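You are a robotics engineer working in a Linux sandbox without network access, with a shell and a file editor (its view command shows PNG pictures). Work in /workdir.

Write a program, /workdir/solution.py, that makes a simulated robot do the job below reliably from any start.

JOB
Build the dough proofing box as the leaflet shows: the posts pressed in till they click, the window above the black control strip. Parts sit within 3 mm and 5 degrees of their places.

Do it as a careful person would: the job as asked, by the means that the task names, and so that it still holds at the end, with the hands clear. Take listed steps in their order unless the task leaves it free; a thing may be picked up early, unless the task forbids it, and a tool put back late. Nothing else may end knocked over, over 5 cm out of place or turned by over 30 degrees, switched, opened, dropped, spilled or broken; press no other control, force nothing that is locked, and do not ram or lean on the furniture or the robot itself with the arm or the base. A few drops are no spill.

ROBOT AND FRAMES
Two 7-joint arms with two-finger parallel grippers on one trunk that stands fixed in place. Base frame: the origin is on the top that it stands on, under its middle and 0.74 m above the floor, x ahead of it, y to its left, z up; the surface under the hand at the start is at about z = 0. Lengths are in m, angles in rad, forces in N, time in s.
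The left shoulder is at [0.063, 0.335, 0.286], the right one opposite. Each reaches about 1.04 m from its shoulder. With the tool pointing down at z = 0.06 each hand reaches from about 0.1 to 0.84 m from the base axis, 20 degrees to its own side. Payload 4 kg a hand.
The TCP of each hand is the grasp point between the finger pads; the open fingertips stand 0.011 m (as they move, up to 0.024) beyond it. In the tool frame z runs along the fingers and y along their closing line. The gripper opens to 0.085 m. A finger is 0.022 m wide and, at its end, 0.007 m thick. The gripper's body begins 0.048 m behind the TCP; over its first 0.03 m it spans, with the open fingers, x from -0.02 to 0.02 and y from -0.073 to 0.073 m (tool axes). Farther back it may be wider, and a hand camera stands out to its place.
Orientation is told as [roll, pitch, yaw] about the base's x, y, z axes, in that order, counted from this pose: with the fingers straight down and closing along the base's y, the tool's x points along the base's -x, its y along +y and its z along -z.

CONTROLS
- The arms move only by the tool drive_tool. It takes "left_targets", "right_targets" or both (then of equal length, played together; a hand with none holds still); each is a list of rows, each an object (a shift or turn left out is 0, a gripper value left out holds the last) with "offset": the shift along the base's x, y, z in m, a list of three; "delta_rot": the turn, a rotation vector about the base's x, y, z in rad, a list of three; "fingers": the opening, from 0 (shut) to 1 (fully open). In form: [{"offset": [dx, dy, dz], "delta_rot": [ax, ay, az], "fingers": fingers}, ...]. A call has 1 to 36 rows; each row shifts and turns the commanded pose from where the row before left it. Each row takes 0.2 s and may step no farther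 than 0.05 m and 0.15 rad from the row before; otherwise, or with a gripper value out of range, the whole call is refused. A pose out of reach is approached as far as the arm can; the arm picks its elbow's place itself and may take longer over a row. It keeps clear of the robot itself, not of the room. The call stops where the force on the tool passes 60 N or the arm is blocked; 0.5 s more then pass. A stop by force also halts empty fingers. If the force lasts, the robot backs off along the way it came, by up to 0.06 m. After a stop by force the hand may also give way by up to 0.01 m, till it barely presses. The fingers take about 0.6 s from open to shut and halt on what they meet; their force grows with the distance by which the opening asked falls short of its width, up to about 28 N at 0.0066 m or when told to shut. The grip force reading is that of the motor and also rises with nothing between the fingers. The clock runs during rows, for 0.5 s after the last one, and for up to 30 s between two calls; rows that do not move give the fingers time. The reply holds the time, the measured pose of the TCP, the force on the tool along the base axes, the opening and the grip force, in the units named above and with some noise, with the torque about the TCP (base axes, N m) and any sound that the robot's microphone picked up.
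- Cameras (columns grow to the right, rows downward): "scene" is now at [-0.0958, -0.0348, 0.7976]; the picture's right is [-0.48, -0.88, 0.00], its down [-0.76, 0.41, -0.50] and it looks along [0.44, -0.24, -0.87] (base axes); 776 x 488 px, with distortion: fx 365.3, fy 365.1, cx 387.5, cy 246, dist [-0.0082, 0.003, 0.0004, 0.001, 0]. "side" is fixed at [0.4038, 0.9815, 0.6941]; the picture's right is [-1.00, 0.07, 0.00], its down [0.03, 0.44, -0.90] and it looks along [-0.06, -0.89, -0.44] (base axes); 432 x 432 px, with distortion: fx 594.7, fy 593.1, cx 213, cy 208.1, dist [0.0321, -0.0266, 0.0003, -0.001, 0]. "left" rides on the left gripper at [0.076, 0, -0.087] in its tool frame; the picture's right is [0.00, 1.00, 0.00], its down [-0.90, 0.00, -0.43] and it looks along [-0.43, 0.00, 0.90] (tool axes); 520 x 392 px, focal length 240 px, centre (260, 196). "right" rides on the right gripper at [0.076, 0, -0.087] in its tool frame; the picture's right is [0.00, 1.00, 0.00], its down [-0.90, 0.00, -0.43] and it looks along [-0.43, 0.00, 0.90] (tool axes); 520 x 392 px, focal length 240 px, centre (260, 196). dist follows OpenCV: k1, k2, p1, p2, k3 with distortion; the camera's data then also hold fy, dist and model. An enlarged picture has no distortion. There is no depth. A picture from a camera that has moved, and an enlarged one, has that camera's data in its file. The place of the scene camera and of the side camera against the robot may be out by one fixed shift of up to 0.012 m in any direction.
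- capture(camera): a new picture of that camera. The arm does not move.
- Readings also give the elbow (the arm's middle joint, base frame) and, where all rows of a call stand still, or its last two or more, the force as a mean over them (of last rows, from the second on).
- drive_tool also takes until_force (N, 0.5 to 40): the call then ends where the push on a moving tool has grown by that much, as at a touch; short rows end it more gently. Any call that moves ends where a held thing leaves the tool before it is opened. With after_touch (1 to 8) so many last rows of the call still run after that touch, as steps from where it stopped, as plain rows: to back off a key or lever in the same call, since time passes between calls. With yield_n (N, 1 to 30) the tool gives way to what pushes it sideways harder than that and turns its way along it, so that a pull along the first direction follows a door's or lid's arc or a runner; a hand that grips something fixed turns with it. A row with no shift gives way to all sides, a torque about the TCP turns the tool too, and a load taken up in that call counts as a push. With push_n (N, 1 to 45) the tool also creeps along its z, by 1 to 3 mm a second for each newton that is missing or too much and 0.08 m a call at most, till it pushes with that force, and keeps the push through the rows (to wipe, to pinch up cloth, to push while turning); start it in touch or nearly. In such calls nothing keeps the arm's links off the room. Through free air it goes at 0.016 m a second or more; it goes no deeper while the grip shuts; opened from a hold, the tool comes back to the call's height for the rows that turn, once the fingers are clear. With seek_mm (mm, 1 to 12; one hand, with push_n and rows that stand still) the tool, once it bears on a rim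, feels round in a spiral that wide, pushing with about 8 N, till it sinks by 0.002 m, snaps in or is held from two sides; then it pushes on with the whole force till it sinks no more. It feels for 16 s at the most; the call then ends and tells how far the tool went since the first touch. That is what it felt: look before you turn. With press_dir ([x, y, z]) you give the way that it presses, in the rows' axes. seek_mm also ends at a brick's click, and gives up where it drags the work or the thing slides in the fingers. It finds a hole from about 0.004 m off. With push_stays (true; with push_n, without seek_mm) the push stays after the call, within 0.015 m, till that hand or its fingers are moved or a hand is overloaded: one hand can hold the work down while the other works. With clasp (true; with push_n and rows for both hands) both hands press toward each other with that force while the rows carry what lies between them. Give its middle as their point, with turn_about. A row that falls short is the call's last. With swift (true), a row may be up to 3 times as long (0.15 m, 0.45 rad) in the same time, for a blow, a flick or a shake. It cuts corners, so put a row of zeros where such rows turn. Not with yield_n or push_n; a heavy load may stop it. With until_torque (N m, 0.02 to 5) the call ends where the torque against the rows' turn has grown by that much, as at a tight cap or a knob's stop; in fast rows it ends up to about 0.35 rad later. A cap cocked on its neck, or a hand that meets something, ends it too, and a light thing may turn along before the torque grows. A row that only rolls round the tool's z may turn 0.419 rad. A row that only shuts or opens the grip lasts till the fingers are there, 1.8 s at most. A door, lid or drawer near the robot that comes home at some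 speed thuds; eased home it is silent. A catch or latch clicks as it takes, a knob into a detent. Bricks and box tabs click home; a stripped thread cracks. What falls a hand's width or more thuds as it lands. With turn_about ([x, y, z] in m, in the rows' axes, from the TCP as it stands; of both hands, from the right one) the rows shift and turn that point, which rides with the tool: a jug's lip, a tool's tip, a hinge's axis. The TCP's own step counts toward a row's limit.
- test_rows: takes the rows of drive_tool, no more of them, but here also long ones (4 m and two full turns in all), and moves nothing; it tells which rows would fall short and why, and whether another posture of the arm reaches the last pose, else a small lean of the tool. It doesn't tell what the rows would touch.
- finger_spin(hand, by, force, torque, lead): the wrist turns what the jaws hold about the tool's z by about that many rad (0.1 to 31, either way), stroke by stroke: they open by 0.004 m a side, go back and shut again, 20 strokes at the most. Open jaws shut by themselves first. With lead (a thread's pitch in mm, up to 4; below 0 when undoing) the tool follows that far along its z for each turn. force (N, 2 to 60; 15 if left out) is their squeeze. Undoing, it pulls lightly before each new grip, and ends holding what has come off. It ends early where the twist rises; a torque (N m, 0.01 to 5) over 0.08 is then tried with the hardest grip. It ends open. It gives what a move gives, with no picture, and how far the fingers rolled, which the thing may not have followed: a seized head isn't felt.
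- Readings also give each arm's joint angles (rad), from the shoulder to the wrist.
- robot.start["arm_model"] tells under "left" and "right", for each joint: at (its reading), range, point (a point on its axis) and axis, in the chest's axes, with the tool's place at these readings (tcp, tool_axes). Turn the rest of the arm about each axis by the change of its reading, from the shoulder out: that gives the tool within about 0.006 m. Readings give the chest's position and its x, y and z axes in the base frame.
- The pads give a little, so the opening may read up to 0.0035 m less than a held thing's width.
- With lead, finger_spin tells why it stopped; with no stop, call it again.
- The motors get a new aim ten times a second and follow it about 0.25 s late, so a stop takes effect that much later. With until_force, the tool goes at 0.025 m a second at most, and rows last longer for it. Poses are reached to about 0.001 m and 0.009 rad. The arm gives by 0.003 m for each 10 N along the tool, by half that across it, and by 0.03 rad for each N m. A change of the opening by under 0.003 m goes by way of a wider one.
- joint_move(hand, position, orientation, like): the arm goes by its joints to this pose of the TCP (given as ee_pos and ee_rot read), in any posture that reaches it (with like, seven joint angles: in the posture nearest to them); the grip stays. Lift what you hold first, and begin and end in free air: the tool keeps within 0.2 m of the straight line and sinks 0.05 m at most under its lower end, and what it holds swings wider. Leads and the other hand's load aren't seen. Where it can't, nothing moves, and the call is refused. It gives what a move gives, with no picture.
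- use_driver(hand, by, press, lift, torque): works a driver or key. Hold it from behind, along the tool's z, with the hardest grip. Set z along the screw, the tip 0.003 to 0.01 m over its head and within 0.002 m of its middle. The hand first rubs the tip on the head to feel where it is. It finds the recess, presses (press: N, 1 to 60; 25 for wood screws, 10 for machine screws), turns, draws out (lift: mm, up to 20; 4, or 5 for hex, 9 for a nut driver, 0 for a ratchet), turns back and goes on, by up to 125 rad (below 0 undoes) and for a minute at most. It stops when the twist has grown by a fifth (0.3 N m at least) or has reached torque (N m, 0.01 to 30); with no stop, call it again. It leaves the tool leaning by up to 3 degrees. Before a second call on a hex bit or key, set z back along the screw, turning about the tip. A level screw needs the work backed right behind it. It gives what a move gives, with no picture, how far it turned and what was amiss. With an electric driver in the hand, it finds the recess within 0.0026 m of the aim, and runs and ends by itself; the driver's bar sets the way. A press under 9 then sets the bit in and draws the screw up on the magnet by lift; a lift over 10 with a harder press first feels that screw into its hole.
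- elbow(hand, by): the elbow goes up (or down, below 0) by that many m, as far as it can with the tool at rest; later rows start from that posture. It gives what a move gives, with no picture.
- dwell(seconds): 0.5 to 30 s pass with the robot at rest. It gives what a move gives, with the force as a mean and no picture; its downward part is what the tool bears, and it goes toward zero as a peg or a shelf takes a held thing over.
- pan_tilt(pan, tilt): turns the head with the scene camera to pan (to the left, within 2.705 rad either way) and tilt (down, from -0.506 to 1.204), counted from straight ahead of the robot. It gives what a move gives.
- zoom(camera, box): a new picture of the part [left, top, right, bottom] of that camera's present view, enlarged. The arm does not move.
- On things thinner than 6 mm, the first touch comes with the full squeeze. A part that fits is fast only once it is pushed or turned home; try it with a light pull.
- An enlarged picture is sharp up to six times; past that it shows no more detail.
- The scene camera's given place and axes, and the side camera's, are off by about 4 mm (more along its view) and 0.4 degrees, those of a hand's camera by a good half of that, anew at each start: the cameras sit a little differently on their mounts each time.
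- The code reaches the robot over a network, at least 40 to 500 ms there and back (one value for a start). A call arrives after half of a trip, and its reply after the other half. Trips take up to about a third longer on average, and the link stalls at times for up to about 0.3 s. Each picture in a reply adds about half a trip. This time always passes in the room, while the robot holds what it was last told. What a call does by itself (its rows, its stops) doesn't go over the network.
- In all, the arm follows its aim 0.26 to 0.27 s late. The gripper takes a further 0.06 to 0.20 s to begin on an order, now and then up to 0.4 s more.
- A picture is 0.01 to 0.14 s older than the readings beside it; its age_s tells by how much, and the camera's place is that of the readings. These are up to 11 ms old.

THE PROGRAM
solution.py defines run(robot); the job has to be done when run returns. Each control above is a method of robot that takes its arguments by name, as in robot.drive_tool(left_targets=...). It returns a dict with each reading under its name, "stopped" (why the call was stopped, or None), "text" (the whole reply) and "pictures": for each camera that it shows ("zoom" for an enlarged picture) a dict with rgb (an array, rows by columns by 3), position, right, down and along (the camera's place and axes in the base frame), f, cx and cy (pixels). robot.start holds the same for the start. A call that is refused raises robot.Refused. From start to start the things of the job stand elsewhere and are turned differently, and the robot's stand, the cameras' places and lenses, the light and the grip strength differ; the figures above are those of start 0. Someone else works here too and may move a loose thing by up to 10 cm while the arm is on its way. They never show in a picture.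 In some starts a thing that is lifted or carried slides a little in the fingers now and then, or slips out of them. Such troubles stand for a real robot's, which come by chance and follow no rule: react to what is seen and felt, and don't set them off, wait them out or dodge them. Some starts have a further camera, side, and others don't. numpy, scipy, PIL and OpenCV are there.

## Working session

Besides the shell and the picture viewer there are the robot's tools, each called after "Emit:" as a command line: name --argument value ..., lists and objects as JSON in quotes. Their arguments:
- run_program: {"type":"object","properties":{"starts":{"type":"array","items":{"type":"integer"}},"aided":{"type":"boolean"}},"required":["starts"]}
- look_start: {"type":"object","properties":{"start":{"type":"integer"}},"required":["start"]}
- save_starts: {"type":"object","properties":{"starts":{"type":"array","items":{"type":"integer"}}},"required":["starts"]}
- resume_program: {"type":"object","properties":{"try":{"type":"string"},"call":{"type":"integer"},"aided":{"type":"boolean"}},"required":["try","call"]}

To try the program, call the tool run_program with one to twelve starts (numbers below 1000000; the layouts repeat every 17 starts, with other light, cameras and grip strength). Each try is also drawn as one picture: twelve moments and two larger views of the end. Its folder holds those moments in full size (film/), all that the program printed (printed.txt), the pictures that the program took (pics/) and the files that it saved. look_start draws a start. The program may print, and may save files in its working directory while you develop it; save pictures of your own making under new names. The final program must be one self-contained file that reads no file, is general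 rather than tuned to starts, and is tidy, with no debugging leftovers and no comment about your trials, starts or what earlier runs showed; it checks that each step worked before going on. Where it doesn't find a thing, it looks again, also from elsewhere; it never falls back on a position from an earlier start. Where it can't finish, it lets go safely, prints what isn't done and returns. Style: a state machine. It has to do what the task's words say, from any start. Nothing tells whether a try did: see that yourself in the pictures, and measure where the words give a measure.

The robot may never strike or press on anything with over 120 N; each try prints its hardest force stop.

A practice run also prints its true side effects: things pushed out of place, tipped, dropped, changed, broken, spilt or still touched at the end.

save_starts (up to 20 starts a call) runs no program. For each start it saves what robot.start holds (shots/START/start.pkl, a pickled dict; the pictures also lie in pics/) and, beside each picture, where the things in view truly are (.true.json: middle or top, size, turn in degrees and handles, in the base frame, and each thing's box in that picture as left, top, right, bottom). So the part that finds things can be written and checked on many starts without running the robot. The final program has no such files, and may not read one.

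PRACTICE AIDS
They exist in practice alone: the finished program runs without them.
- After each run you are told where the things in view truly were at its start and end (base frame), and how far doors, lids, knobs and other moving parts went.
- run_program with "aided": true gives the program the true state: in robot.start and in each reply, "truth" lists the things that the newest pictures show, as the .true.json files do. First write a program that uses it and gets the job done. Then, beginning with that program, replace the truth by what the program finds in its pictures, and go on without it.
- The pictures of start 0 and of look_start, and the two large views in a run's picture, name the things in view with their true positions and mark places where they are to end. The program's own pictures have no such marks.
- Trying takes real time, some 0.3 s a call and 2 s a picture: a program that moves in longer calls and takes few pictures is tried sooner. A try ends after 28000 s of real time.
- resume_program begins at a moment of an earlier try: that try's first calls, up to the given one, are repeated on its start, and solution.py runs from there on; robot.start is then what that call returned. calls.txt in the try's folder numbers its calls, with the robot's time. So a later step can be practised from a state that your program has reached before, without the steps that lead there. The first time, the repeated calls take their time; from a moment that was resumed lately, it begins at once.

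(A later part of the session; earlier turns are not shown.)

```bash
cd /workdir && cat src/5_world.py
```

```text
# ---------------------------------------------------------------- what is where

FOUND = 0.55
STANDS = {"post stand": POST_STAND_SIZE, "panel stand": PANEL_STAND_SIZE}


class Eyes:
    """The cameras, with the corrections found for their mounts."""

    def __init__(self, link, arms):
        self.link, self.arms = link, arms
        self.whole = dict(link.readings["pictures"])
        self.mounts = {camera: np.zeros(6) for camera in ("scene", *arms)}
        self.taken_from = {side: arm.pose for side, arm in arms.items()}
        self.calibrated = set()

    def view(self, camera, shot, close=False):
        """The picture with the robot's own body hidden; if what matters is close to a hand, only its gripper."""
        boxes = MAST[:1]
        for side, arm in self.arms.items():
            own = side == camera
            boxes = boxes + arm.links()[:2 if own else None] + arm.gripper()[:-1 if own else None]
        return View(shot, self.mounts[camera]).hide(self.arms[camera].gripper()[:-1] if close else boxes)

    def look(self, camera, boxes=(), close=False):
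        """A new picture, enlarged on the boxes if any are given."""
        if boxes:
            aim = View(self.whole[camera], self.mounts[camera])
            points = np.concatenate([shell(box, 1) for box in boxes])
            if camera in self.arms:
                points = apply(self.taken_from[camera] @ inverse(self.arms[camera].pose), points)
            size = np.array(aim.hidden.shape[::-1])
            pixels = np.clip(aim.project(points), 0, size)
            half = size / 2 * max((np.ptp(pixels, axis=0) / size).max(), 1 / 6)
            if half[0] < 0.45 * size[0]:
                middle = np.clip((pixels.min(0) + pixels.max(0)) / 2, half, size - half)
                box = np.round([*(middle - half), *(middle + half)]).astype(int).tolist()
                return self.view(camera, self.link.call("zoom", camera=camera, box=box)["pictures"]["zoom"], close)
        shot = self.link.call("capture", camera=camera)["pictures"][camera]
        if camera == "scene":
            self.whole[camera] = shot
        return self.view(camera, shot, close)

    def glances(self):
        """The head's view as it stands, then turned to either side."""
        yield self.view("scene", self.whole["scene"])
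        pan, tilt = self.link.readings["head pan, tilt"]
        for turn in (-0.3, 0.3, 0):
            self.link.call("pan_tilt", pan=pan + turn, tilt=tilt)
            yield self.look("scene")


class World:
    """Where the table, the base, the stands and the parts are, and how to find them in a view."""

    def __init__(self, arms):
        self.arms = arms
        self.parts = parts_in_order()
        self.where = {}
        self.leaflets = []

    def pose(self, part):
        return (self.arms[part.holder].pose if part.holder in self.arms else self.where[part.holder]) @ part.offset

    def on(self, holder):
        return [part for part in self.parts if part.holder == holder]

    def boxes(self, thing, pad=0.0):
        """The boxes of a thing that has been found and of the parts on it."""
        size = {"base": BASE_SIZE, **STANDS}.get(thing)
        return ([block(self.where[thing], size, pad)] if size else []) + self.part_boxes(self.on(thing), pad)

    def part_boxes(self, parts, pad=0.0):
        return [block(self.pose(part), part.kind.size, pad) for part in parts
                if part.holder in self.where or part.holder in self.arms]

    def solids(self, skip=None):
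        """The things on the table but for one part, closely boxed."""
        sizes = {"base": (*BASE_SIZE[:2], BASE_TOP), **STANDS}
        return [block(self.where[thing], size) for thing, size in sizes.items()] + [
            box for part in self.parts if part is not skip and part.holder in self.where
            for box in solid(part.kind, self.pose(part))]

    def room(self):
        """The walls, the leaflets and the robot's mast."""
        table = self.where["table"]
        walls = [Box(table @ frame(0.5, 1), np.array([0.5, 3, 3])), Box(table @ frame(0, -0.5), np.array([3, 0.5, 3]))]
        return walls + MAST + [Box(leaflet_board(pose) @ frame(0, LEAFLET_LENGTH / 2, -0.08),
                                   np.array([LEAFLET_WIDTH / 2, LEAFLET_LENGTH / 2, 0.08])) for pose in self.leaflets]

    def loose(self, skip=None):
        """What lies on the table, but for one part. Beyond the stands, and till they are found, anything may."""
        things = [thing for thing in self.where if thing not in ("table", skip and skip.name)]
        known = all(stand in things for stand in STANDS)
        edge_y = max(self.where[stand][1, 3] for stand in STANDS) + 0.15 if known else -2
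        unknown = Box(frame(0, edge_y + 2), np.array([2, 2, 0.18 if known else 0.28]))
        return [box for thing in things for box in self.boxes(thing)] + [unknown]

    def on_table(self, points):
        """Whether the points lie well within the table's front edge."""
        return apply(inverse(self.where["table"]), points)[..., 0] > 0.02 - TABLE_DEPTH

    def table_places(self, step, yaws):
        places = grid(np.arange(0.02 - TABLE_DEPTH, -0.02, step), np.arange(0.03, 1.6, step), 0, yaws)
        places[:, :3] = apply(self.where["table"], places[:, :3])
        return places

    def find_room(self, view):
        """Finds the table's corner between the two walls, and the leaflets that stand on it."""
        corners = grid(np.arange(0.55, 0.9, 0.02), np.arange(-1.5, -0.35, 0.02), 0, spread(0.12, 7))
        self.where["table"], score = search(view, table_cues, corners, 0.02, 0.04)
        places = self.table_places(0.012, spread(0.4, 9) - np.pi / 2)
        places = places[places[:, 0] > self.where["table"][0, 3] - 0.4]
        self.leaflets = []
        for _ in range(2):
            pose, leaflet_score = search(view, leaflet_cues, places, 0.012, 0.1)
            if leaflet_score > 0.45:
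                self.leaflets.append(pose)
                places = places[np.linalg.norm(places[:, :2] - pose[:2, 3], axis=1) > LEAFLET_WIDTH]
        return score > 0.2

    def looks(self, thing):
        """A thing's cues, the steps in place and in turn to search it by, and its edge model."""
        parts = self.on(thing)
        if thing == "base":
            posts = [part for part in parts if part.kind is POST]
            return (corner_cues if len(posts) == 4 else base_cues, 0.008, 0.1,
                    joined(base_edges, *[moved(lambda eye: post_edges(eye, BASE_TOP - SOCKET_FLOOR), post.offset) for post in posts]))
        if thing == "post stand":
            return post_stand_cues([part.offset[0, 3] for part in parts]), 0.008, 0.1, top_edges(POST_STAND_SIZE, LIGHT)
        if thing == "panel stand":
            white = [(part.offset[1, 3], part.kind.size[0]) for part in parts if part.name != "window"]
            return panel_stand_cues(white), 0.008, 0.1, top_edges((*PANEL_STAND_SIZE[:2], SLOT_FLOOR), LIGHT)
        kind = parts[0].kind
        return *{PAN: (pan_cues, 0.007, 0.2), RACK: (rack_cues, 0.007, 0.1), LID: (lid_cues, 0.01, 0.12)}[kind], kind.edges

    def find(self, thing, view, reach=None):
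        """Searches the view for a thing: within reach of where it was, or all over the table."""
        cues, step, turn, _ = self.looks(thing)
        last = self.where.get(thing)
        if reach:
            offsets = np.arange(-reach, reach + step, step)
            yaws = np.arange(-1, 1, turn / np.pi * 2) * np.pi / 2 if reach > 0.05 else spread(3 * turn, 7)
            places = station(last)[:4] + grid(offsets, offsets, 0, yaws)
        else:
            heading = -np.pi / 2 if last is None else station(last)[3]
            places = self.table_places(step, heading + np.arange(-np.pi / 2, np.pi / 2, turn))
        others = [box for other in self.where if other not in (thing, "table") for box in self.boxes(other)]
        held = self.part_boxes([part for part in self.parts if part.holder in self.arms], 0.003)
        pose, score = search(view.without(held + ([] if reach or last is None and thing in STANDS else others)), cues, places, step, turn)
        if score > FOUND:
            self.where[thing] = pose
            if thing == "base":
                self.face_strip(view)
        return score > FOUND

    def face_strip(self, view):
        """Turns the base's frame round if the view shows the black strip on the other side."""
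        places = station(self.where["base"])[:4] + grid(0, 0, 0, (0, np.pi))
        scores = match(view, strip_cues(0), {LIGHT: view.layer(LIGHT, 0)}, places, 0)
        if scores[1] > max(scores[0], 0.3) and not self.on("base"):
            self.where["base"] = frame(*places[1])
        return scores.max() > 0.3

    def screens(self, thing):
        """The boxes that may screen a thing's own edges."""
        ribs = [block(self.where[thing] @ frame(y=slot), RIB_SIZE) for slot in PANEL_SLOTS if thing == "panel stand"]
        return ribs + [box for part in self.parts if part.name != thing
                for box in self.part_boxes([part], -0.002 if part.kind is POST and part.holder == thing == "base" else 0.002)]

    def measure(self, thing, view, doubt=0.01):
        """Fits a thing's edges in the view, starting from where it is thought to be, give or take the doubt."""
        last = self.where[thing]
        result = fit([view], self.looks(thing)[3], lambda v, _: last @ frame(*v),
                     (doubt, doubt, 0.001 if view.calibrated else 0.005, 6 * doubt),
                     (0.008, 0.005, 0.003, 0.002)[view.calibrated:], self.screens(thing))
        return result._replace(pose=result.pose @ frame(z=-result.values[2]))

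    def track(self, thing, view):
        """Brings a thing's pose up to date from a close view, wherever in it the thing is now."""
        last = self.where[thing]
        best = self.measure(thing, view)
        for reach in (0.025, 0.15):
            if self.find(thing, view, reach):
                best = max(best, self.measure(thing, view), key=lambda result: result.support * result.count)
                self.where[thing] = last
            if best.support > 0.8:
                break
        good = best.support > 0.7 and best.count >= (80 if thing == "base" else 15)
        if good:
            self.where[thing] = best.pose
        return good

    def fit_loose(self, part, views, pose, reaches):
        """Fits a part's edges in the views, free in all six ways, starting from this pose."""
        kind = part.kind
        return fit(views, loose_post_edges if kind is POST else kind.edges,
                   lambda v, _: pose @ kind.centre @ frame(*v) @ inverse(kind.centre),
                   (0.005, 0.005, 0.005, 0.1, 0.1, 0.1), reaches, self.solids(part))

    def plausible(self, part, poses):
        """Which of the poses a part may have come to rest in: over the table, and not where another one is."""
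        kind = part.kind
        centres = (poses @ kind.centre)[:, :3, 3]
        good = apply(poses, shell(block(np.eye(4), kind.size), 1))[..., 2].min(1) > (-0.03 if kind is LID else -0.006)
        good &= kind.clicks | (tilt(poses) < 1.3)
        for other in self.parts:
            if other is not part and (other.kind is kind or {kind, other.kind} == {*PANELS}):
                good &= distance(block(self.pose(other), other.kind.size), centres) > 0.008
        return good

    def spot(self, part, views):
        """Searches the views for a part in any pose. Gives the likeliest poses, best first."""
        kind, last = part.kind, self.pose(part)
        sketches = [Sketch(view, self.solids(part), kind.shape) for view in views]
        poses = hunches(sketches, kind.shape)
        poses = poses[self.plausible(part, poses)]
        poses = distinct(poses, likeness(sketches, kind.shape, poses, 0.004), (poses @ kind.centre)[:, :3, 3], 0.008, 8)
        sunk = [raised(last, height - last[2, 3]) for height in (SLOT_FLOOR, part.seats[0][2, 3])]
        fits = [self.fit_loose(part, views, pose, (0.006, 0.003, 0.0015)) for pose in (*poses, *sunk)]
        poses, support = (np.array([getattr(result, name) for result in fits]) for name in ("pose", "support"))
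        beds = [TABLE_TOP, *self.solids(part), *self.room(), *[arm.links()[0] for arm in self.arms.values()]]
        room = room_left(beds, beads(solid(kind, np.eye(4)), 0.012), poses)
        resting = (room < 0.008) & (room > -0.002 - min(kind.entry - part.seats[0][2, 3], 0.018))
        merit = likeness(sketches, kind.shape, poses, 0.002) * support * resting * self.plausible(part, poses)
        self.merits = np.sort(merit)[::-1]
        good = merit > max(0.08, 0.6 * merit.max())
        return distinct(poses[good], merit[good], (poses[good] @ kind.centre)[:, :3, 3], 0.02, 3)

    def confirm(self, part, views, pose):
        """Fits a part in enlarged views, and notes its pose if they bear it out."""
        kind = part.kind
        if kind is POST:
            pose = self.fit_loose(part, views, pose, (0.004, 0.002)).pose
            pose = max((pose, pose @ kind.upended), key=lambda pose: groove_contrast(views, pose))
        result = self.fit_loose(part, views, pose, (0.004, 0.002, 0.001))
        good = result.support > 0.55 and result.count > 100
        if good:
            self.set_loose(part, result.pose)
        return good

    def set_loose(self, part, pose):
        """Notes that a part lies by itself in this pose."""
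        flat = part.kind.laid_flat(pose)
        shift, turn = gap(pose @ part.kind.centre, flat @ part.kind.centre)
        level = shift < 0.0025 and turn < 0.05
        self.where[part.name] = flat if level else pose
        part.holder, part.offset, part.astray = part.name, np.eye(4), part.kind.clicks or not level

    def free_seats(self, part):
        """The poses in the base's frame in which the part may end."""
        taken = [other.offset for other in self.on("base") if other.kind is part.kind and other is not part]
        return np.array([seat @ frame(yaw=turn) for seat in part.seats for turn in part.kind.turns
                         if all(gap(seat, other)[0] > 0.02 for other in taken)])

    def seat_under(self, part):
        """The free seat on which a loose part sits, or None."""
        poses = inverse(self.where["base"]) @ self.pose(part) @ part.kind.flips
        return next((seat for seat in self.free_seats(part) for pose in poses if np.less(gap(seat, pose), (0.003, 0.07)).all()), None)
```

```bash
cd /workdir && cat src/6_planner.py
```

```text
# ---------------------------------------------------------------- planning

# A plan's grip is the hand's pose in the part's frame, once that has been turned by its flip.
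Fetch = namedtuple("Fetch", "cost arm flip grip")
Meeting = namedtuple("Meeting", "cost arm flip grip giver_pose")
Raising = namedtuple("Raising", "cost arm grip hinge backstop")
Drag = namedtuple("Drag", "cost arm start shift")
NO_PLAN = Fetch(np.inf, None, None, None)
HAND_OVER = 12      # what it costs to pass a part to the other hand
HANDS_APART = 0.012
BACK_OFF = 0.055    # how far behind a slanting grip the hand comes down
# As a flat panel is tipped up: its slope, and how far the fingers that lift it lean back.
TIPPING = np.array([(0, 0), (0.08, 0), (0.25, 0), (0.45, 0), (0.65, 0.1), (0.85, 0.2), (1, 0.3), (1.15, 0.45), (1.33, 0.72)])


def cheapest(plans):
    return min([NO_PLAN, *plans], key=lambda plan: plan.cost)


def least(costs):
    """The lowest cost and its index along each axis."""
    return costs.min(), *np.unravel_index(np.argmin(costs), costs.shape)


def end_on(kind):
    """What turns a grip on a panel's top into one on its end."""
    return kind.centre @ frame(pitch=np.pi / 2) @ frame(z=kind.size[0] / 2 - PANEL_HEIGHT)


def grips_on(kind, freedom):
    """Poses of the hand in a part's frame, and how awkward each is. Freedom 0 gives the plain ones, 2 all."""
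    yaws = np.arange(kind.headings) * 2 * np.pi / kind.headings
    if freedom == 2 and kind is POST:
        height, yaw, lean, back = grid((0.125, 0.11, 0.09, 0.065, 0.04, 0.015), yaws, spread(2.4, 19),
                                       (0, 0.008, 0.016, 0.02, 0.024, 0.028)).T
        grips = frame(0, 0, height, yaw, lean) @ frame(z=back)
        awkward = 25 * (kind.grip_height - height) + 150 * back
    else:
        offsets = (0, kind.offsets, kind.offsets + (-0.03, 0.03, -0.045, 0.045) * (kind in PANELS))[freedom]
        offset, yaw, lean = grid(offsets, yaws, (0, spread(0.45, 7), spread(0.9, 7))[freedom]).T
        grips = frame(offset, 0, kind.grip_height + 0.008 * np.abs(lean), yaw, lean)
        awkward = 40 * np.abs(offset) + 0.5 * np.abs(np.sin(yaw)) * (kind is POST)
    awkward = awkward + 4 * np.abs(lean) + 3 * np.maximum(np.sin(lean), 0)
    if freedom == 2 and kind in PANELS:
        grips, awkward = np.concatenate([grips, end_on(kind) @ grips]), np.tile(awkward, 2)
    clear = room_left(solid(kind, np.eye(4)), PALM_BALLS, grips) > 0.003
    return grips[clear], awkward[clear]


def grip_balls(kind):
    """Balls that enclose a hand as it comes up to a part and shuts on it."""
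    return np.concatenate([hand_balls(kind.gape), hand_balls(kind.width), PALM_BALLS + [0, 0, BACK_OFF, 0]])


def hands_apart(kind, grips, others):
    """Whether a second hand has room, at each of the other grips, beside one at each of the first."""
    balls = hand_balls(kind.width), hand_balls(kind.gape)
    return np.array([ball_gap(*balls, inverse(grip) @ others) > HANDS_APART for grip in grips])


def fingertip(point, lean, heading):
    """The pose of a shut hand, its wrist leaning toward y, whose fingertips have their edge toward -y at the point."""
    return rigid(point, (-lean, 0, 0)) @ frame(0, 0.006, finger_length(0), heading)


class Hinge(namedtuple("Hinge", "pose width heading")):
    """The edge that a flat panel is tipped up about: its frame has y toward the edge that is lifted."""

    def lifter(self, slope, lean, beyond=0.0):
        """The pose of the hand whose shut fingers press on the lifted edge."""
        return self.pose @ fingertip(apply(frame(roll=slope), (0, self.width + beyond, 0.0005)), lean, self.heading)

    def catcher(self):
        """The pose of the hand that grips the lifted edge."""
        return self.pose @ frame(roll=1.2) @ frame(y=self.width - 0.0085, roll=-np.pi / 2) @ frame(yaw=self.heading)

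    def backstops(self):
        """Poses of the hand whose shut fingers keep the panel from sliding."""
        return np.array([self.pose @ frame(0, -0.014, 0, turn) @ fingertip((0, 0, 0), -lean, heading)
                         for turn, lean, heading in grid(spread(0.6, 3), (0.5, 0.65, 0.8), (0, np.pi))])


class Planner:
    """Weighs the ways to do a step by what they ask of the arms. A way that is shut costs infinity."""

    def __init__(self, world, eyes):
        self.world, self.eyes, self.arms = world, eyes, list(world.arms.values())
        self.at_rest = {}       # each arm's boxes when it is parked
        self.parked = set()
        self.failed = []        # arms and the poses at which they have failed with this part

    def bounds(self, arm):
        """What an arm has to keep clear of while the other one is parked."""
        return self.world.room() + arm.links()[:1] + self.at_rest[arm.other.side]

    def handicap(self, arm):
        return 0.7 * (arm.side in self.parked) + 5 * (arm.side not in self.eyes.calibrated)

    def effort(self, arm, part, poses, balls, rise, bounds=None):
        """What it costs an arm to come down to each pose, with these balls clear of all but the part."""
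        hands, solids = poses.reshape(-1, 4, 4), self.world.solids(part)
        cost = np.full(len(hands), np.inf)
        live = np.flatnonzero((tilt(hands) < 1.75) & (room_left([TABLE_TOP], balls, hands) > -0.001))
        free = room_left(solids + [TABLE_TOP], balls, hands[live])
        live, free = live[free > -0.001], free[free > -0.001]
        if len(live):
            cost[live] = 3 * np.maximum(1 - free / 0.003, 0) + arm.rate(station(hands[live]), bounds or self.bounds(arm), rise, solids)
        for other, pose in self.failed:
            apart = np.linalg.norm((hands - pose)[:, :3] * [1.5, 1.5, 1.5, 25], axis=(1, 2))
            cost += (other is arm) * (0.5 + 3 * np.exp(-apart ** 2))
        return cost.reshape(poses.shape[:-2])

    def parking(self, arm):
        """The pose of a hand out to its own side, high over the table."""
        swing, radius = grid(np.linspace(-0.2, 1.3, 7), (0.27, 0.34)).T
        azimuth = arm.outward * swing
        poses = frame(*arm.shoulder, 0.36, azimuth) @ frame(radius)
        walls = [padded(box, 0.03) for box in self.world.room()[:2]]
        return poses[np.argmin(arm.rate(station(poses), walls) - swing)]

    def vantage(self, arm, point, height, heading=None):
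        """The cost and the pose of the hand that best shows a point from this height."""
        yaw, pitch = grid(np.arange(-np.pi, np.pi, np.pi / 8), (0, -0.25, -0.5)).T
        turns = frame(yaw=yaw, pitch=pitch)[:, :3, :3]
        sight = turns @ [-0.2, 0, -1]
        eyes = point + sight * (height / sight[:, 2:])
        stations = np.column_stack([eyes - turns @ CAMERA, yaw, pitch, 0 * yaw])
        turn = np.abs(wrap(yaw - (station(arm.pose)[3] if heading is None else heading)))
        cost = arm.rate(stations, self.bounds(arm)) + turn * (0.3 if heading is None else 2) - pitch
        return cost.min(), frame(*stations[np.argmin(cost)])

    def tour(self, arm, point, height):
        """The poses, as far as the arm reaches them, from which it sees a point from five sides."""
        azimuth = np.arctan2(*(point[:2] - arm.shoulder)[::-1])
        sides = np.array([(-1.2, -1, 0), (-0.6, 0, -1), (0, 0, 0), (0.6, 0, 1), (1.2, 1, 0)]) * [1, height / 4, height / 4]
        stops = [self.vantage(arm, apply(frame(*point, azimuth), (ahead, aside, 0)), height, azimuth + turn)
                 for turn, ahead, aside in sides[::-1 if wrap(station(arm.pose)[3] - azimuth) > 0 else 1]]
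        return [pose for cost, pose in stops if np.isfinite(cost)]

    def viewer(self, point, height):
        """The arm that is best placed to look at a point."""
        return min(self.arms, key=lambda arm: min(self.vantage(arm, point, height)[0], 99) + self.handicap(arm)
                   + 5 * len(self.world.on(arm.side)) + 8 * np.linalg.norm(arm.shoulder - point[:2]))

    def seatings(self, arm, part, grips):
        """What it costs an arm to set the part on each free seat with each grip."""
        kind, seats = part.kind, self.world.where["base"] @ self.world.free_seats(part)
        return self.effort(arm, part, seats[:, None] @ grips, grip_balls(kind), min(kind.rise, 0.16) - 0.02)

    def onward(self, arm, part, grips):
        """What it costs to bring a part, held by each of the grips, to a seat: by this hand or by way of the other."""
        cost = self.seatings(arm, part, grips).min(0)
        if part.kind.clicks and part.astray:
            plain, awkward = grips_on(part.kind, 1)
            taking = self.seatings(arm.other, part, plain).min(0) + awkward
            takers = part.kind.flips[:, None] @ plain[np.argsort(taking)[:4]]
            at_once = hands_apart(part.kind, grips, takers).any((1, 2))
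            cost = np.minimum(cost, HAND_OVER + np.minimum(np.where(at_once, taking.min(), np.inf), 2 * HAND_OVER))
        return cost

    def fetch(self, part, pose):
        """The best way to grip a part in this pose."""
        kind, best = part.kind, NO_PLAN
        for freedom in range(3):
            grips, awkward = grips_on(kind, freedom)
            for arm in self.arms:
                picks = self.effort(arm, part, pose @ kind.flips[:, None] @ grips, grip_balls(kind), kind.rise)
                live = np.isfinite(picks).any(0)
                if live.any():
                    cost, flip, grip = least(picks[:, live] + awkward[live] + self.onward(arm, part, grips[live]))
                    best = cheapest([best, Fetch(cost + self.handicap(arm), arm, kind.flips[flip], grips[live][grip])])
            if best.cost < (3.5, 12, 0)[freedom]:
                break
        return best

    def raising(self, part, pose):
        """The best way to tip up a panel that lies flat: one hand stops an edge, the other lifts the opposite one."""
        kind, shut, plans = part.kind, hand_balls(0), []
        top = frame(z=kind.grip_height)
        for (turn, width, grip), arm in itertools.product(
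                [(np.pi / 2, PANEL_HEIGHT, top), (0, kind.size[0], end_on(kind) @ top)], self.arms):
            onward = self.onward(arm, part, grip[None])[0]
            for side, heading in grid((0, np.pi), (0, np.pi)):
                yaw = np.arctan2(pose[1, 0], pose[0, 0]) + turn + side - np.pi / 2
                hinge = Hinge(frame(*(pose @ kind.centre)[:2, 3], 0, yaw) @ frame(y=-width / 2), width, heading)
                lifts = raised(np.array([hinge.lifter(0, 0, 0.01), *[hinge.lifter(*step) for step in TIPPING[4::2]],
                                         hinge.catcher()]), 0.004)
                backstops = raised(hinge.backstops(), 0.004)
                stops = self.effort(arm.other, part, backstops, shut, 0.1, self.world.room() + arm.other.links()[:1])
                for index in np.argsort(stops)[:3]:
                    if np.isfinite(stops[index]) and self.world.on_table(np.array([backstops[index], lifts[0]])[:, :3, 3]).all():
                        bounds = self.world.room() + arm.links()[:1] + arm.other.body_at(backstops[index])
                        efforts = self.effort(arm, part, lifts, shut, 0.06, bounds)
                        cost = 5 + onward + stops[index] + efforts.mean() + efforts.max()
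                        plans.append(Raising(cost, arm, grip, hinge, raised(backstops[index], -0.004)))
        return cheapest(plans)

    def take(self, part, pose):
        """The best way to get a part in this pose into a hand."""
        flat = part.kind in PANELS and gap(pose, part.kind.laid_flat(pose))[0] < 1e-4
        return self.raising(part, pose) if flat else self.fetch(part, pose)

    def meeting(self, part):
        """The best way to pass a held part to the other hand."""
        kind, giver = part.kind, self.world.arms[part.holder]
        taker, plans = giver.other, []
        grips, awkward = grips_on(kind, 2)
        apart = hands_apart(kind, part.grip[None], kind.flips[:, None] @ grips)[0]
        live = np.argsort(np.where(apart.any(0), awkward, np.inf))[:150]
        costs = np.where(apart[:, live], awkward[live] + self.onward(taker, part, grips[live]), np.inf)
        x, y, z, turn, spin = grid((0.32, 0.42, 0.52), spread(0.12, 3), (0.36, 0.42), spread(0.5, 3), np.arange(12) * np.pi / 6).T
        lines = frame(x, y, z, turn, roll=-giver.outward * np.pi / 2) @ frame(yaw=spin)
        for flip, index in zip(*np.unravel_index(np.argsort(costs, axis=None)[:8], costs.shape)):
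            hands = np.array([part.grip, kind.flips[flip] @ grips[live[index]]])
            poses = lines @ inverse(rod(*apply(hands[::-1], [(0, 0, 0.12)])[:, 0], 0).pose)
            cost = costs[flip, index] + 10 * z + 40 * np.maximum(0.22 - apply(poses, shell(block(np.eye(4), kind.size), 1))[..., 2].min(1), 0)
            for arm, hand in zip((giver, taker), hands):
                bounds = self.world.room() + self.world.loose() + [arm.links()[0], arm.other.links()[0]]
                cost += self.effort(arm, part, poses @ hand, grip_balls(kind), 0.03, bounds)
            plans.append(Meeting(cost.min(), taker, kind.flips[flip], grips[live[index]], poses[np.argmin(cost)] @ part.grip))
        return cheapest(plans)

    def drag(self, part):
        """The best way to slide a part that can't be taken to where it can."""
        kind, world = part.kind, self.world
        pose = world.pose(part)
        flat, boxes = kind.laid_flat(pose), world.loose(part) + world.room() + [arm.links()[0] for arm in self.arms]
        shifts = grid(spread(0.24, 13), spread(0.24, 13), 0)
        footprint = shell(block(pose, kind.size), 0.025) * [1, 1, 0] + [0, 0, 0.006]
        trail = footprint + np.linspace(0, 1, 9)[:, None, None, None] * shifts[:, None]
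        room = np.min([distance(box, trail) for box in boxes], 0)
        overlap = (room < 0).sum(2)
        clear = (overlap <= overlap[0]).all(0) & world.on_table(trail[-1]).all(1) & (np.linalg.norm(shifts, axis=1) > 0.03)
        off_middle = np.linalg.norm(trail[-1].mean(1)[:, :2] - (0.4, 0), axis=1)
        merit = 5 * np.minimum(room[-1].min(1), 0.1) - off_middle - 0.5 * np.linalg.norm(shifts, axis=1) - 0.02 * overlap[-1]
        point = apply(pose @ kind.centre, {LID: (0.06, 0, -0.008), RACK: (0, SLATS[2], 0.015)}.get(kind, (0, 0, 0)))
        starts = frame(*point, *grid(np.arange(8) * np.pi / 4, spread(0.4, 3)).T) @ frame(z=finger_length(0) + 0.008)
        plans = []
        for shift in distinct(shifts[clear], merit[clear], shifts[clear], 0.05, 8):
            gain = min(self.take(part, frame(*shift) @ flat).cost, 50 + len(plans))
            for arm in self.arms:
                ends = frame(*np.outer((0, 0.5, 1), shift).T)[:, None] @ starts
                cost, index = least(self.effort(arm, part, ends, hand_balls(0), 0.06).max(0) + 4 * tilt(starts))
                plans.append(Drag(8 + cost + gain + 10 * np.linalg.norm(shift), arm, starts[index], shift))
        return cheapest(plans)

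    def clearing(self, arm, part):
        """The pose of the hand that sets its part down where the table is clear."""
        places = self.world.table_places(0.06, np.arange(4) * np.pi / 2)
        room = np.min([distance(box, places[:, :3]) for box in self.world.loose() + self.bounds(arm)], 0)
        poses = frame(*places.T) @ part.grip
        cost = self.effort(arm, part, poses, grip_balls(part.kind), 0.1) - 100 * np.minimum(room, 0.15)
        return poses[np.argmin(cost + 10 * np.linalg.norm(places[:, :2] - (0.4, 0), axis=1))]
```

```bash
cd /workdir && cat src/7_builder.py
```

```text
# ---------------------------------------------------------------- the state machine

LIGHT_TOUCH, FIRM_TOUCH = 3.0, 7.0
HOVER = 0.006
MOST_TRIES = 14
NUDGES = np.array([(0, 0), (0, 0), (1, 0), (-1, 0), (0, 1), (0, -1)]) * 0.002


class Builder:
    """Each state is a method that does one step, checks it and gives the next state."""

    def __init__(self, robot):
        self.link = Link(robot)
        self.arms = {side: Arm(self.link, side) for side in ("left", "right")}
        self.arms["left"].other, self.arms["right"].other = self.arms["right"], self.arms["left"]
        self.eyes = Eyes(self.link, self.arms)
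        self.world = World(self.arms)
        self.planner = Planner(self.world, self.eyes)
        self.todo = list(self.world.parts)
        self.plan, self.place, self.aim = NO_PLAN, None, None
        self.tries, self.misses, self.nudge = 0, 0, np.zeros(2)

    def run(self, state):
        while state:
            try:
                state = state()
            except Trouble as trouble:
                print(f"Trouble: {trouble}")
                if state in (self.give_up, self.finish):
                    state = self.finish if state == self.give_up else None
                elif isinstance(trouble, Stuck) or state == self.survey:
                    state = self.give_up
                else:
                    state = self.lost if isinstance(trouble, Dropped) else self.recover
        print("Not done: " + ", ".join(part.name for part in self.todo) if self.todo else "The proofing box is built.")

    @property
    def part(self):
        return self.todo[0]

    @property
    def arm(self):
        return self.arms.get(self.part.holder, self.plan.arm)

    def spend_try(self):
        self.tries += 1
        if self.tries > MOST_TRIES:
            raise Stuck(f"too many tries with the {self.part.name}")

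    # ------------------------------------------------------------ moving

    def travel(self, arm, goal, fingers=None, alone=True):
        """Takes a hand, and what it holds, to a pose by a clear way; if alone, once the other one is parked."""
        world = self.world
        if alone:
            self.park(arm.other)
        self.planner.parked.discard(arm.side)
        self.aim = (arm, goal)
        held = world.on(arm.side)
        load = beads([block(part.offset, part.kind.size) for part in held], 0.04)
        lowest = 0.065 - (load[:, :3] @ goal[2, :3]).min() if held else 0.2
        fixed = world.room() + arm.links()[:1] + arm.other.body() + world.part_boxes(world.on(arm.other.side))
        loose = world.loose() + [TABLE_TOP]
        if not held:
            arm.relax(fixed + loose)
        stopped = arm.drive(arm.route(station(goal), fixed, loose, load, lowest), pace=0.8 if held else 1.0, fingers=fingers)
        if held:
            self.check_hold()
        if stopped or gap(arm.pose, goal)[0] > 0.015:
            raise Trouble(f"the {arm.side} arm didn't arrive ({stopped})")
        if not held:
            arm.relax(fixed + loose)

    def park(self, arm):
        if arm.side not in self.planner.parked:
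            self.travel(arm, self.planner.parking(arm), alone=False)
            self.planner.parked.add(arm.side)
            self.planner.at_rest[arm.side] = arm.body()

    def holds(self, arm):
        """Whether the fingers stand as far apart as the part is thick."""
        width = self.part.kind.width
        return abs(arm.reading("opening") - width) < min(0.006, 0.6 * width)

    def check_hold(self):
        if not self.holds(self.arm):
            raise Dropped(f"the {self.part.name} has left the fingers")

    def close_on(self, arm, grip):
        """Brings the open fingers to this grip on the part and shuts them. Backs off if they don't hold it."""
        target, ready = self.world.pose(self.part) @ grip, arm.pose
        self.aim = (arm, target)
        arm.move(target, until_force=FIRM_TOUCH)
        if gap(arm.pose, target)[0] < 0.004:
            arm.settle(target)
            arm.set_fingers(0)
            if self.holds(arm):
                return True
            arm.set_fingers(self.part.kind.gape)
        arm.move(ready, pace=0.5)
        self.planner.failed.append(self.aim)
        return False

    def take_over(self, arm, grip, target):
        """Notes that a hand holds the part. Its fingers centre the part, but leave any miss along them."""
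        x, _, z, _, pitch, _ = station(inverse(arm.pose) @ target)
        self.world.where.pop(self.part.name, None)
        self.part.holder, self.part.offset, self.part.grip = arm.side, frame(x, 0, z, 0, pitch) @ inverse(grip), grip

    def draw_back(self, arm, rise):
        """Draws the fingers off what they were around, then lifts the hand."""
        clear = arm.pose @ frame(z=0.04)
        arm.drive([station(clear), station(raised(clear, rise))], pace=0.7)

    # ------------------------------------------------------------ looking

    def lookout_points(self, near):
        """Points all over the table, nearest to this one first."""
        points = apply(self.world.where["table"], grid((-0.55, -0.27), np.arange(0.25, 1.3, 0.33), 0))
        return sorted(points, key=lambda point: np.linalg.norm(point - near))

    def lookouts(self, near):
        """Views of the table: by the head, then by the hands."""
        yield self.eyes.look("scene")
        for point in self.lookout_points(near):
            arm = self.planner.viewer(point, 0.46)
            cost, pose = self.planner.vantage(arm, point, 0.46)
            if np.isfinite(cost):
                self.travel(arm, pose)
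                yield self.eyes.look(arm.side)

    def find(self, things, near):
        """Searches the table for things that stand as they were set out. Gives those that it doesn't find."""
        for view in self.lookouts(near):
            things = [thing for thing in things if not self.world.find(thing, view)]
            if not things:
                break
        return things

    def look_around(self, arm, point, height, boxes=()):
        """Views of a point from several sides, enlarged on the boxes if any are given."""
        views = []
        for pose in self.planner.tour(arm, point, height):
            self.travel(arm, pose, FULL_OPENING)
            self.link.call("dwell", seconds=0.5)
            views.append(self.eyes.look(arm.side, boxes))
        return views

    def calibrate_on(self, arm, thing):
        """Looks at a thing from several sides, to find both it and how this hand's camera sits on its mount."""
        world = self.world
        views = self.look_around(arm, world.where[thing][:3, 3] + [0, 0, BASE_TOP], 0.3, world.boxes(thing, 0.03))
        if len(views) < 4 or sum(world.track(thing, view) for view in views) < 3:
            return False
        if thing == "base" and not any([world.face_strip(view) for view in views]):
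            return False

        def mounted(values, view):
            view.remount(values[3:])
            return world.where[thing] @ frame(values[0], values[1], 0, values[2])

        result = fit(views, world.looks(thing)[3], mounted, [0.01, 0.01, 0.1] + [0.003] * 3 + [0.005] * 3,
                     (0.012, 0.008, 0.004, 0.002, 0.001), world.screens(thing))
        if result.support > 0.8:
            world.where[thing], self.eyes.mounts[arm.side] = result.pose, result.values[3:]
            self.eyes.calibrated.add(arm.side)
        return result.support > 0.8

    def measure_hold(self):
        """Finds how the part sits between the fingers, where it may have slid down."""
        part, hand = self.part, self.arm.pose
        if part.kind in PANELS:
            return
        pose = self.world.pose(part)
        view = self.eyes.look(self.arm.side, [block(raised(pose, -drop), part.kind.size, 0.012) for drop in (0, 0.02)], True)
        prior = (0.003, 0.0003, 0.003, 1e-5, 0.04) if part.astray else (0.001, 0.0003, 0.002, 1e-5, 0.005)
        prior = np.maximum(prior, (0, 0, 0, 0.05 * (part.kind is LID), 0))
        fits = [fit([view], part.kind.edges, lambda v, _: frame(z=-drop) @ hand @ frame(*v) @ part.offset,
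                    prior, (0.003, 0.0015, 0.0008)) for drop in np.arange(-0.004, 0.03, 0.004)]
        result = max(fits, key=lambda result: result.support - 6 * gap(result.pose, pose)[0])
        if result.support > 0.7:
            part.offset = inverse(hand) @ result.pose

    def hand_at_seat(self):
        """The pose of the hand that puts the held part on its seat."""
        return self.world.where["base"] @ self.place @ frame(*self.nudge) @ inverse(self.part.offset)

    def height_over_seat(self):
        return self.world.pose(self.part)[2, 3] - self.place[2, 3]

    # ------------------------------------------------------------ states: getting ready

    def survey(self):
        """Finds the walls, clears the head's view and finds every thing of the job."""
        if not any(self.world.find_room(view) for view in self.eyes.glances()):
            raise Stuck("can't make out the table")
        for arm in self.arms.values():
            self.park(arm)
        self.world.find_room(self.eyes.look("scene"))
        missing = self.find(["base", *STANDS, "lid", "rack", "pan"], apply(self.world.where["table"], (-0.5, 0.2, 0)))
        if missing:
            raise Stuck(f"can't find: {', '.join(missing)}")
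        return self.calibrate

    def calibrate(self):
        """Calibrates each hand's camera on the base or, where it can't, on another thing."""
        for arm in self.arms.values():
            for thing in ("base", "lid", "post stand"):
                if arm.side not in self.eyes.calibrated:
                    self.calibrate_on(arm, thing)
        if not self.eyes.calibrated:
            raise Trouble("the base isn't where it was")
        return self.choose

    # ------------------------------------------------------------ states: taking a part

    def choose(self):
        """Picks the way to get the next part into a hand."""
        if not self.todo:
            return self.finish
        self.spend_try()
        part = self.part
        self.plan = self.planner.take(part, self.world.pose(part))
        if self.plan.cost > 30 and part.holder == part.name:
            self.plan = cheapest([self.plan, self.planner.drag(part)])
        if self.plan is NO_PLAN:
            raise Stuck(f"no arm can take the {part.name} to its seat")
        return {Fetch: self.approach, Raising: self.back_up, Drag: self.drag}[type(self.plan)]

    def approach(self):
        """Brings the open hand up to the part. One that stands as it was set out is looked at twice on the way."""
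        part, arm, world = self.part, self.arm, self.world
        kind, grip, planned = part.kind, self.plan.flip @ self.plan.grip, world.pose(part)
        if part.astray:
            self.travel(arm, planned @ grip @ frame(z=BACK_OFF), kind.gape)
            return self.grip
        proud = kind.size[2] - kind.grip_height
        self.travel(arm, raised(planned @ grip, kind.look_height), kind.gape)
        for step in (raised(np.eye(4), proud + 0.04) @ grip, grip @ frame(z=proud + 0.032)):
            if not world.track(part.holder, self.eyes.look(arm.side, world.boxes(part.holder, 0.03))):
                return self.search
            shift, turn = gap(world.pose(part), planned)
            if shift > 0.035 or turn > 0.25:
                return self.choose
            arm.move(world.pose(part) @ step)
        return self.grip

    def grip(self):
        """Shuts the fingers on the part."""
        part, arm, grip = self.part, self.arm, self.plan.flip @ self.plan.grip
        if not self.close_on(arm, grip):
            return self.locate if part.astray or len(self.planner.failed) > 1 else self.choose
        self.take_over(arm, self.plan.grip, self.world.pose(part) @ grip)
        return self.lift

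    def lift(self):
        """Lifts the part clear, and looks how it sits in the fingers."""
        self.arm.move(raised(self.arm.pose, 0.035), pace=0.25)
        self.check_hold()
        self.measure_hold()
        return self.carry

    # ------------------------------------------------------------ states: seating a part

    def carry(self):
        """Takes the part over the seat that suits its grip best, unless the other hand does better."""
        part, arm = self.part, self.arm
        cost, index, _ = least(self.planner.seatings(arm, part, part.grip[None]))
        if part.kind.clicks and cost > HAND_OVER:
            meeting = self.planner.meeting(part)
            if meeting.cost + HAND_OVER < cost:
                self.plan = meeting
                return self.hand_over
        if np.isinf(cost):
            raise Stuck(f"the {arm.side} arm can't take the {part.name} to its seat")
        self.place, self.misses, self.nudge = self.world.free_seats(part)[index], 0, np.zeros(2)
        self.travel(arm, raised(self.hand_at_seat(), max(part.kind.entry + 0.034, 0.1) - self.place[2, 3]))
        return self.align

    def align(self):
        """Looks at the base and at how the part sits in the fingers, and holds the part just over its seat."""
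        part, arm, world = self.part, self.arm, self.world
        if part.kind is not LID:
            result = world.measure("base", self.eyes.look(arm.side, world.boxes("base", 0.02)), doubt=0.001)
            if result.seen > 40 and result.support < 0.5:
                raise Trouble("the base isn't where it was")
            if result.seen > 40 and result.support > 0.85:
                world.where["base"] = result.pose
        self.measure_hold()
        self.aim = (arm, self.hand_at_seat())
        hover = raised(self.hand_at_seat(), part.kind.entry + HOVER - self.place[2, 3])
        arm.move(raised(self.hand_at_seat(), self.height_over_seat()), pace=0.5)
        if not arm.move(hover, pace=0.1, until_force=LIGHT_TOUCH):
            arm.settle(hover)
        self.check_hold()
        return self.seat

    def seat(self):
        """Lowers the part by touch till it rests on its seat. A post that bears on its socket's rim feels its way in."""
        part, arm, target = self.part, self.arm, self.hand_at_seat()
        inside = max(part.kind.entry - 0.008 - self.place[2, 3], 0)
        stopped = arm.move(raised(target, inside), pace=0.025, until_force=part.kind.push)
        for height in [*np.arange(inside - 0.03, 0.01, -0.03), -0.005]:
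            stopped = stopped or arm.move(raised(target, height), pace=0.12 if height > 0 else 0.04,
                                          until_force=2 * part.kind.push)
        self.check_hold()
        if self.height_over_seat() > part.kind.slack and not self.link.clicked:
            self.measure_hold()
        if self.height_over_seat() > part.kind.slack and not self.link.clicked and part.kind is POST:
            self.link.call("drive_tool", **{f"{arm.side}_targets": [{}] * 2}, push_n=14, seek_mm=4, press_dir=[0, 0, -1])
            self.check_hold()
        if self.link.clicked or self.height_over_seat() < part.kind.slack:
            return self.press if part.kind.clicks else self.release
        return self.retry

    def press(self):
        """Presses the part home till it clicks."""
        for force in (15, 25, 38):
            if not self.link.clicked:
                self.arm.touch((0, 0, -0.006 - 0.0003 * force), force)
        self.check_hold()
        return self.release if self.link.clicked or self.part.kind is not POST else self.retry

    def retry(self):
        """Lifts a part that didn't go in and shifts the aim: for a panel, away from the end that bears."""
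        part, arm = self.part, self.arm
        self.misses += 1
        twist = 0
        if part.kind in PANELS:
            pose, before = self.world.pose(part), arm.load()
            arm.move(raised(arm.pose, -0.0015))
            force, torque = arm.load() - before
            twist = (torque + np.cross((arm.pose - pose)[:3, 3], force)) @ pose[:3, 1]
            D.twist = (twist, force @ pose[:3, :3])
        arm.move(raised(arm.pose, part.kind.entry + 0.034 - self.world.pose(part)[2, 3]), pace=0.3)
        self.check_hold()
        if self.misses == len(NUDGES):
            raise Trouble(f"the {part.name} won't go in")
        self.nudge = self.nudge + [0.0017 * np.sign(twist), 0] if abs(twist) > 0.1 else NUDGES[self.misses]
        return self.align

    def release(self):
        """Lets go of the seated part and draws the hand away."""
        part, arm = self.part, self.arm
        arm.set_fingers(part.kind.gape)
        self.plan = self.plan._replace(arm=arm)
        part.holder, part.offset = "base", self.place
        self.draw_back(arm, part.kind.look_height - 0.04)
        return self.check

    def check(self):
        """Looks whether a part that hasn't clicked sits on its seat."""
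        part, world = self.part, self.world
        view = self.eyes.look(self.arm.side, world.boxes("base", 0.02))
        if part.kind is not LID:
            world.track("base", view)
        if self.link.clicked:
            return self.next_part
        seated = world.pose(part)
        result = fit([view], part.kind.edges, lambda v, _: seated @ frame(*v), (0.003, 0.003, 0.0005, 0.03),
                     (0.005, 0.003, 0.0015), world.screens(part.name))
        if result.support > 0.6 and np.less(gap(result.pose, seated), (0.0025, 0.07)).all():
            return self.next_part
        return self.locate

    def next_part(self):
        self.todo.pop(0)
        self.tries, self.planner.failed, self.link.clicked = 0, [], False
        return self.choose

    # ------------------------------------------------------------ states: a part that has gone astray

    def lost(self):
        """Takes the hand that has lost its part up."""
        arm = self.arm
        self.world.set_loose(self.part, self.world.pose(self.part))
        arm.move(raised(arm.pose, max(0.3 - arm.pose[2, 3], 0)), fingers=self.part.kind.gape)
        return self.locate

    def locate(self):
        """Finds the part in whatever pose it lies: around where it last was, then all over the table."""
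        part, world, planner = self.part, self.world, self.planner
        last = world.pose(part)
        world.set_loose(part, last)
        near = (last @ part.kind.centre)[:3, 3] * [1, 1, 0]
        for point in [near, *self.lookout_points(near)]:
            views = self.look_around(planner.viewer(point, 0.37), point, 0.37)
            for pose in world.spot(part, views) if len(views) > 2 else ():
                middle = (pose @ part.kind.centre)[:3, 3]
                height = max(0.35 - middle[2], 0.25)
                views = self.look_around(planner.viewer(middle, height), middle, height, [block(pose, part.kind.size, 0.02)])
                if len(views) > 1 and world.confirm(part, views, pose):
                    seat = world.seat_under(part)
                    if seat is None or part.kind is POST and not self.link.clicked:
                        return self.choose
                    del world.where[part.name]
                    part.holder, part.offset = "base", seat
                    return self.next_part
        raise Stuck(f"can't find the {part.name}")

    def drag(self):
        """Presses the shut fingers on the part and slides it over the table."""
        arm, start = self.arm, self.plan.start
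        self.travel(arm, raised(start, 0.03), 0)
        self.aim = (arm, start)
        if arm.touch((0, 0, -0.055), LIGHT_TOUCH):
            arm.move(frame(*self.plan.shift) @ arm.pose, pace=0.25, push_n=6, press_dir=[0, 0, -1])
            self.world.where[self.part.name] = frame(*(arm.pose - start)[:2, 3]) @ self.world.pose(self.part)
        self.planner.failed.append(self.aim)
        arm.move(raised(arm.pose, 0.05))
        return self.locate

    def back_up(self):
        """Sets one hand's fingers on the table behind a flat panel, and with the other's pushes it against them."""
        arm, stop, hinge = self.arm, self.arm.other, self.plan.hinge
        self.travel(stop, raised(self.plan.backstop, 0.02), 0)
        stop.touch((0, 0, -0.026), LIGHT_TOUCH)
        stop.move(raised(stop.pose, -0.001))
        beside = hinge.lifter(0, 0, 0.008)
        self.travel(arm, raised(beside, 0.03), 0, alone=False)
        self.aim = (arm, beside)
        arm.settle(raised(beside, 0.007))
        if arm.touch((0, 0, -0.011), 2) and arm.pose[2, 3] < beside[2, 3] + 0.003:
            arm.settle(raised(arm.pose, 0.0008))
            if arm.touch(-0.04 * hinge.pose[:3, 1], 4):
                shift = frame(*(arm.pose - hinge.lifter(0, 0))[:3, 3])
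                self.plan = self.plan._replace(hinge=hinge._replace(pose=shift @ hinge.pose))
                return self.tip_up
        return self.let_lie

    def tip_up(self):
        """Lifts the panel's edge in an arc, pressing it toward the fingers that stop it."""
        arm, hinge = self.arm, self.plan.hinge
        for last, step in zip(TIPPING, TIPPING[1:]):
            miss = (arm.pose - hinge.lifter(*last))[:3, 3]
            if np.linalg.norm(miss) > 0.012:
                return self.let_lie
            arc = [station(frame(*miss) @ hinge.lifter(*angles)) for angles in between(last, step, 4)]
            toward = -(hinge.pose @ frame(roll=(last[0] + step[0]) / 2))[:3, 1]
            arm.drive([arc], pace=0.2, push_n=4, press_dir=toward.tolist(), push_stays=True)
        return self.catch

    def catch(self):
        """Opens the fingers, so that the tipped panel sinks between them, and grips it."""
        arm, target = self.arm, self.plan.hinge.catcher()
        arm.set_fingers(0.036)
        self.link.call("dwell", seconds=1)
        arm.move(target, pace=0.2)
        arm.set_fingers(0)
        if not self.holds(arm):
            return self.let_lie
        self.take_over(arm, self.plan.grip, target)
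        self.draw_back(arm.other, 0.02)
        return self.lift

    def let_lie(self):
        """Takes both hands off a panel that didn't come up."""
        self.planner.failed.append(self.aim)
        for arm in (self.arm, self.arm.other):
            self.draw_back(arm, 0.02)
        return self.locate

    def hand_over(self):
        """Passes the part to the other hand."""
        part, giver, plan = self.part, self.arm, self.plan
        self.spend_try()
        self.travel(giver, plan.giver_pose)
        self.measure_hold()
        grip = plan.flip @ plan.grip
        self.travel(plan.arm, self.world.pose(part) @ grip @ frame(z=BACK_OFF), part.kind.gape, alone=False)
        self.check_hold()
        if self.close_on(plan.arm, grip):
            self.take_over(plan.arm, plan.grip, self.world.pose(part) @ grip)
            giver.set_fingers(part.kind.gape)
            giver.move(giver.pose @ frame(z=BACK_OFF), pace=0.5)
        self.check_hold()
        self.measure_hold()
        return self.carry

    # ------------------------------------------------------------ states: other troubles, and the end

    def search(self):
        """Looks for a part, or its stand, that isn't where it was."""
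        return self.locate if self.find([self.part.holder], self.world.pose(self.part)[:3, 3]) else self.choose

    def recover(self):
        """Looks at the base afresh after a step that failed, and takes the step up again."""
        world = self.world
        self.spend_try()
        self.planner.failed.append(self.aim)
        point = world.where["base"][:3, 3]
        arm = self.planner.viewer(point, 0.42)
        self.travel(arm, self.planner.vantage(arm, point, 0.42)[1])
        if not world.track("base", self.eyes.look(arm.side, world.boxes("base", 0.05))):
            self.find(["base"], point)
        if self.part.holder in self.arms:
            return self.carry
        if self.part.astray or self.part.holder == "base":
            return self.locate
        return self.choose if self.eyes.calibrated else self.calibrate

    def give_up(self):
        """Sets down what a hand still holds."""
        if self.part.holder in self.arms:
            part, arm = self.part, self.arm
            with contextlib.suppress(Trouble):
                self.travel(arm, raised(self.planner.clearing(arm, part), 0.05))
            arm.touch((0, 0, -self.world.pose(part)[2, 3] - 0.01), LIGHT_TOUCH)
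            arm.set_fingers(part.kind.gape)
            self.world.set_loose(part, self.world.pose(part))
            self.draw_back(arm, 0.08)
        return self.finish

    def finish(self):
        """Takes both hands away."""
        if "table" in self.world.where:
            for arm in self.arms.values():
                self.park(arm)


def run(robot):
    builder = Builder(robot)
    builder.run(builder.survey)
```

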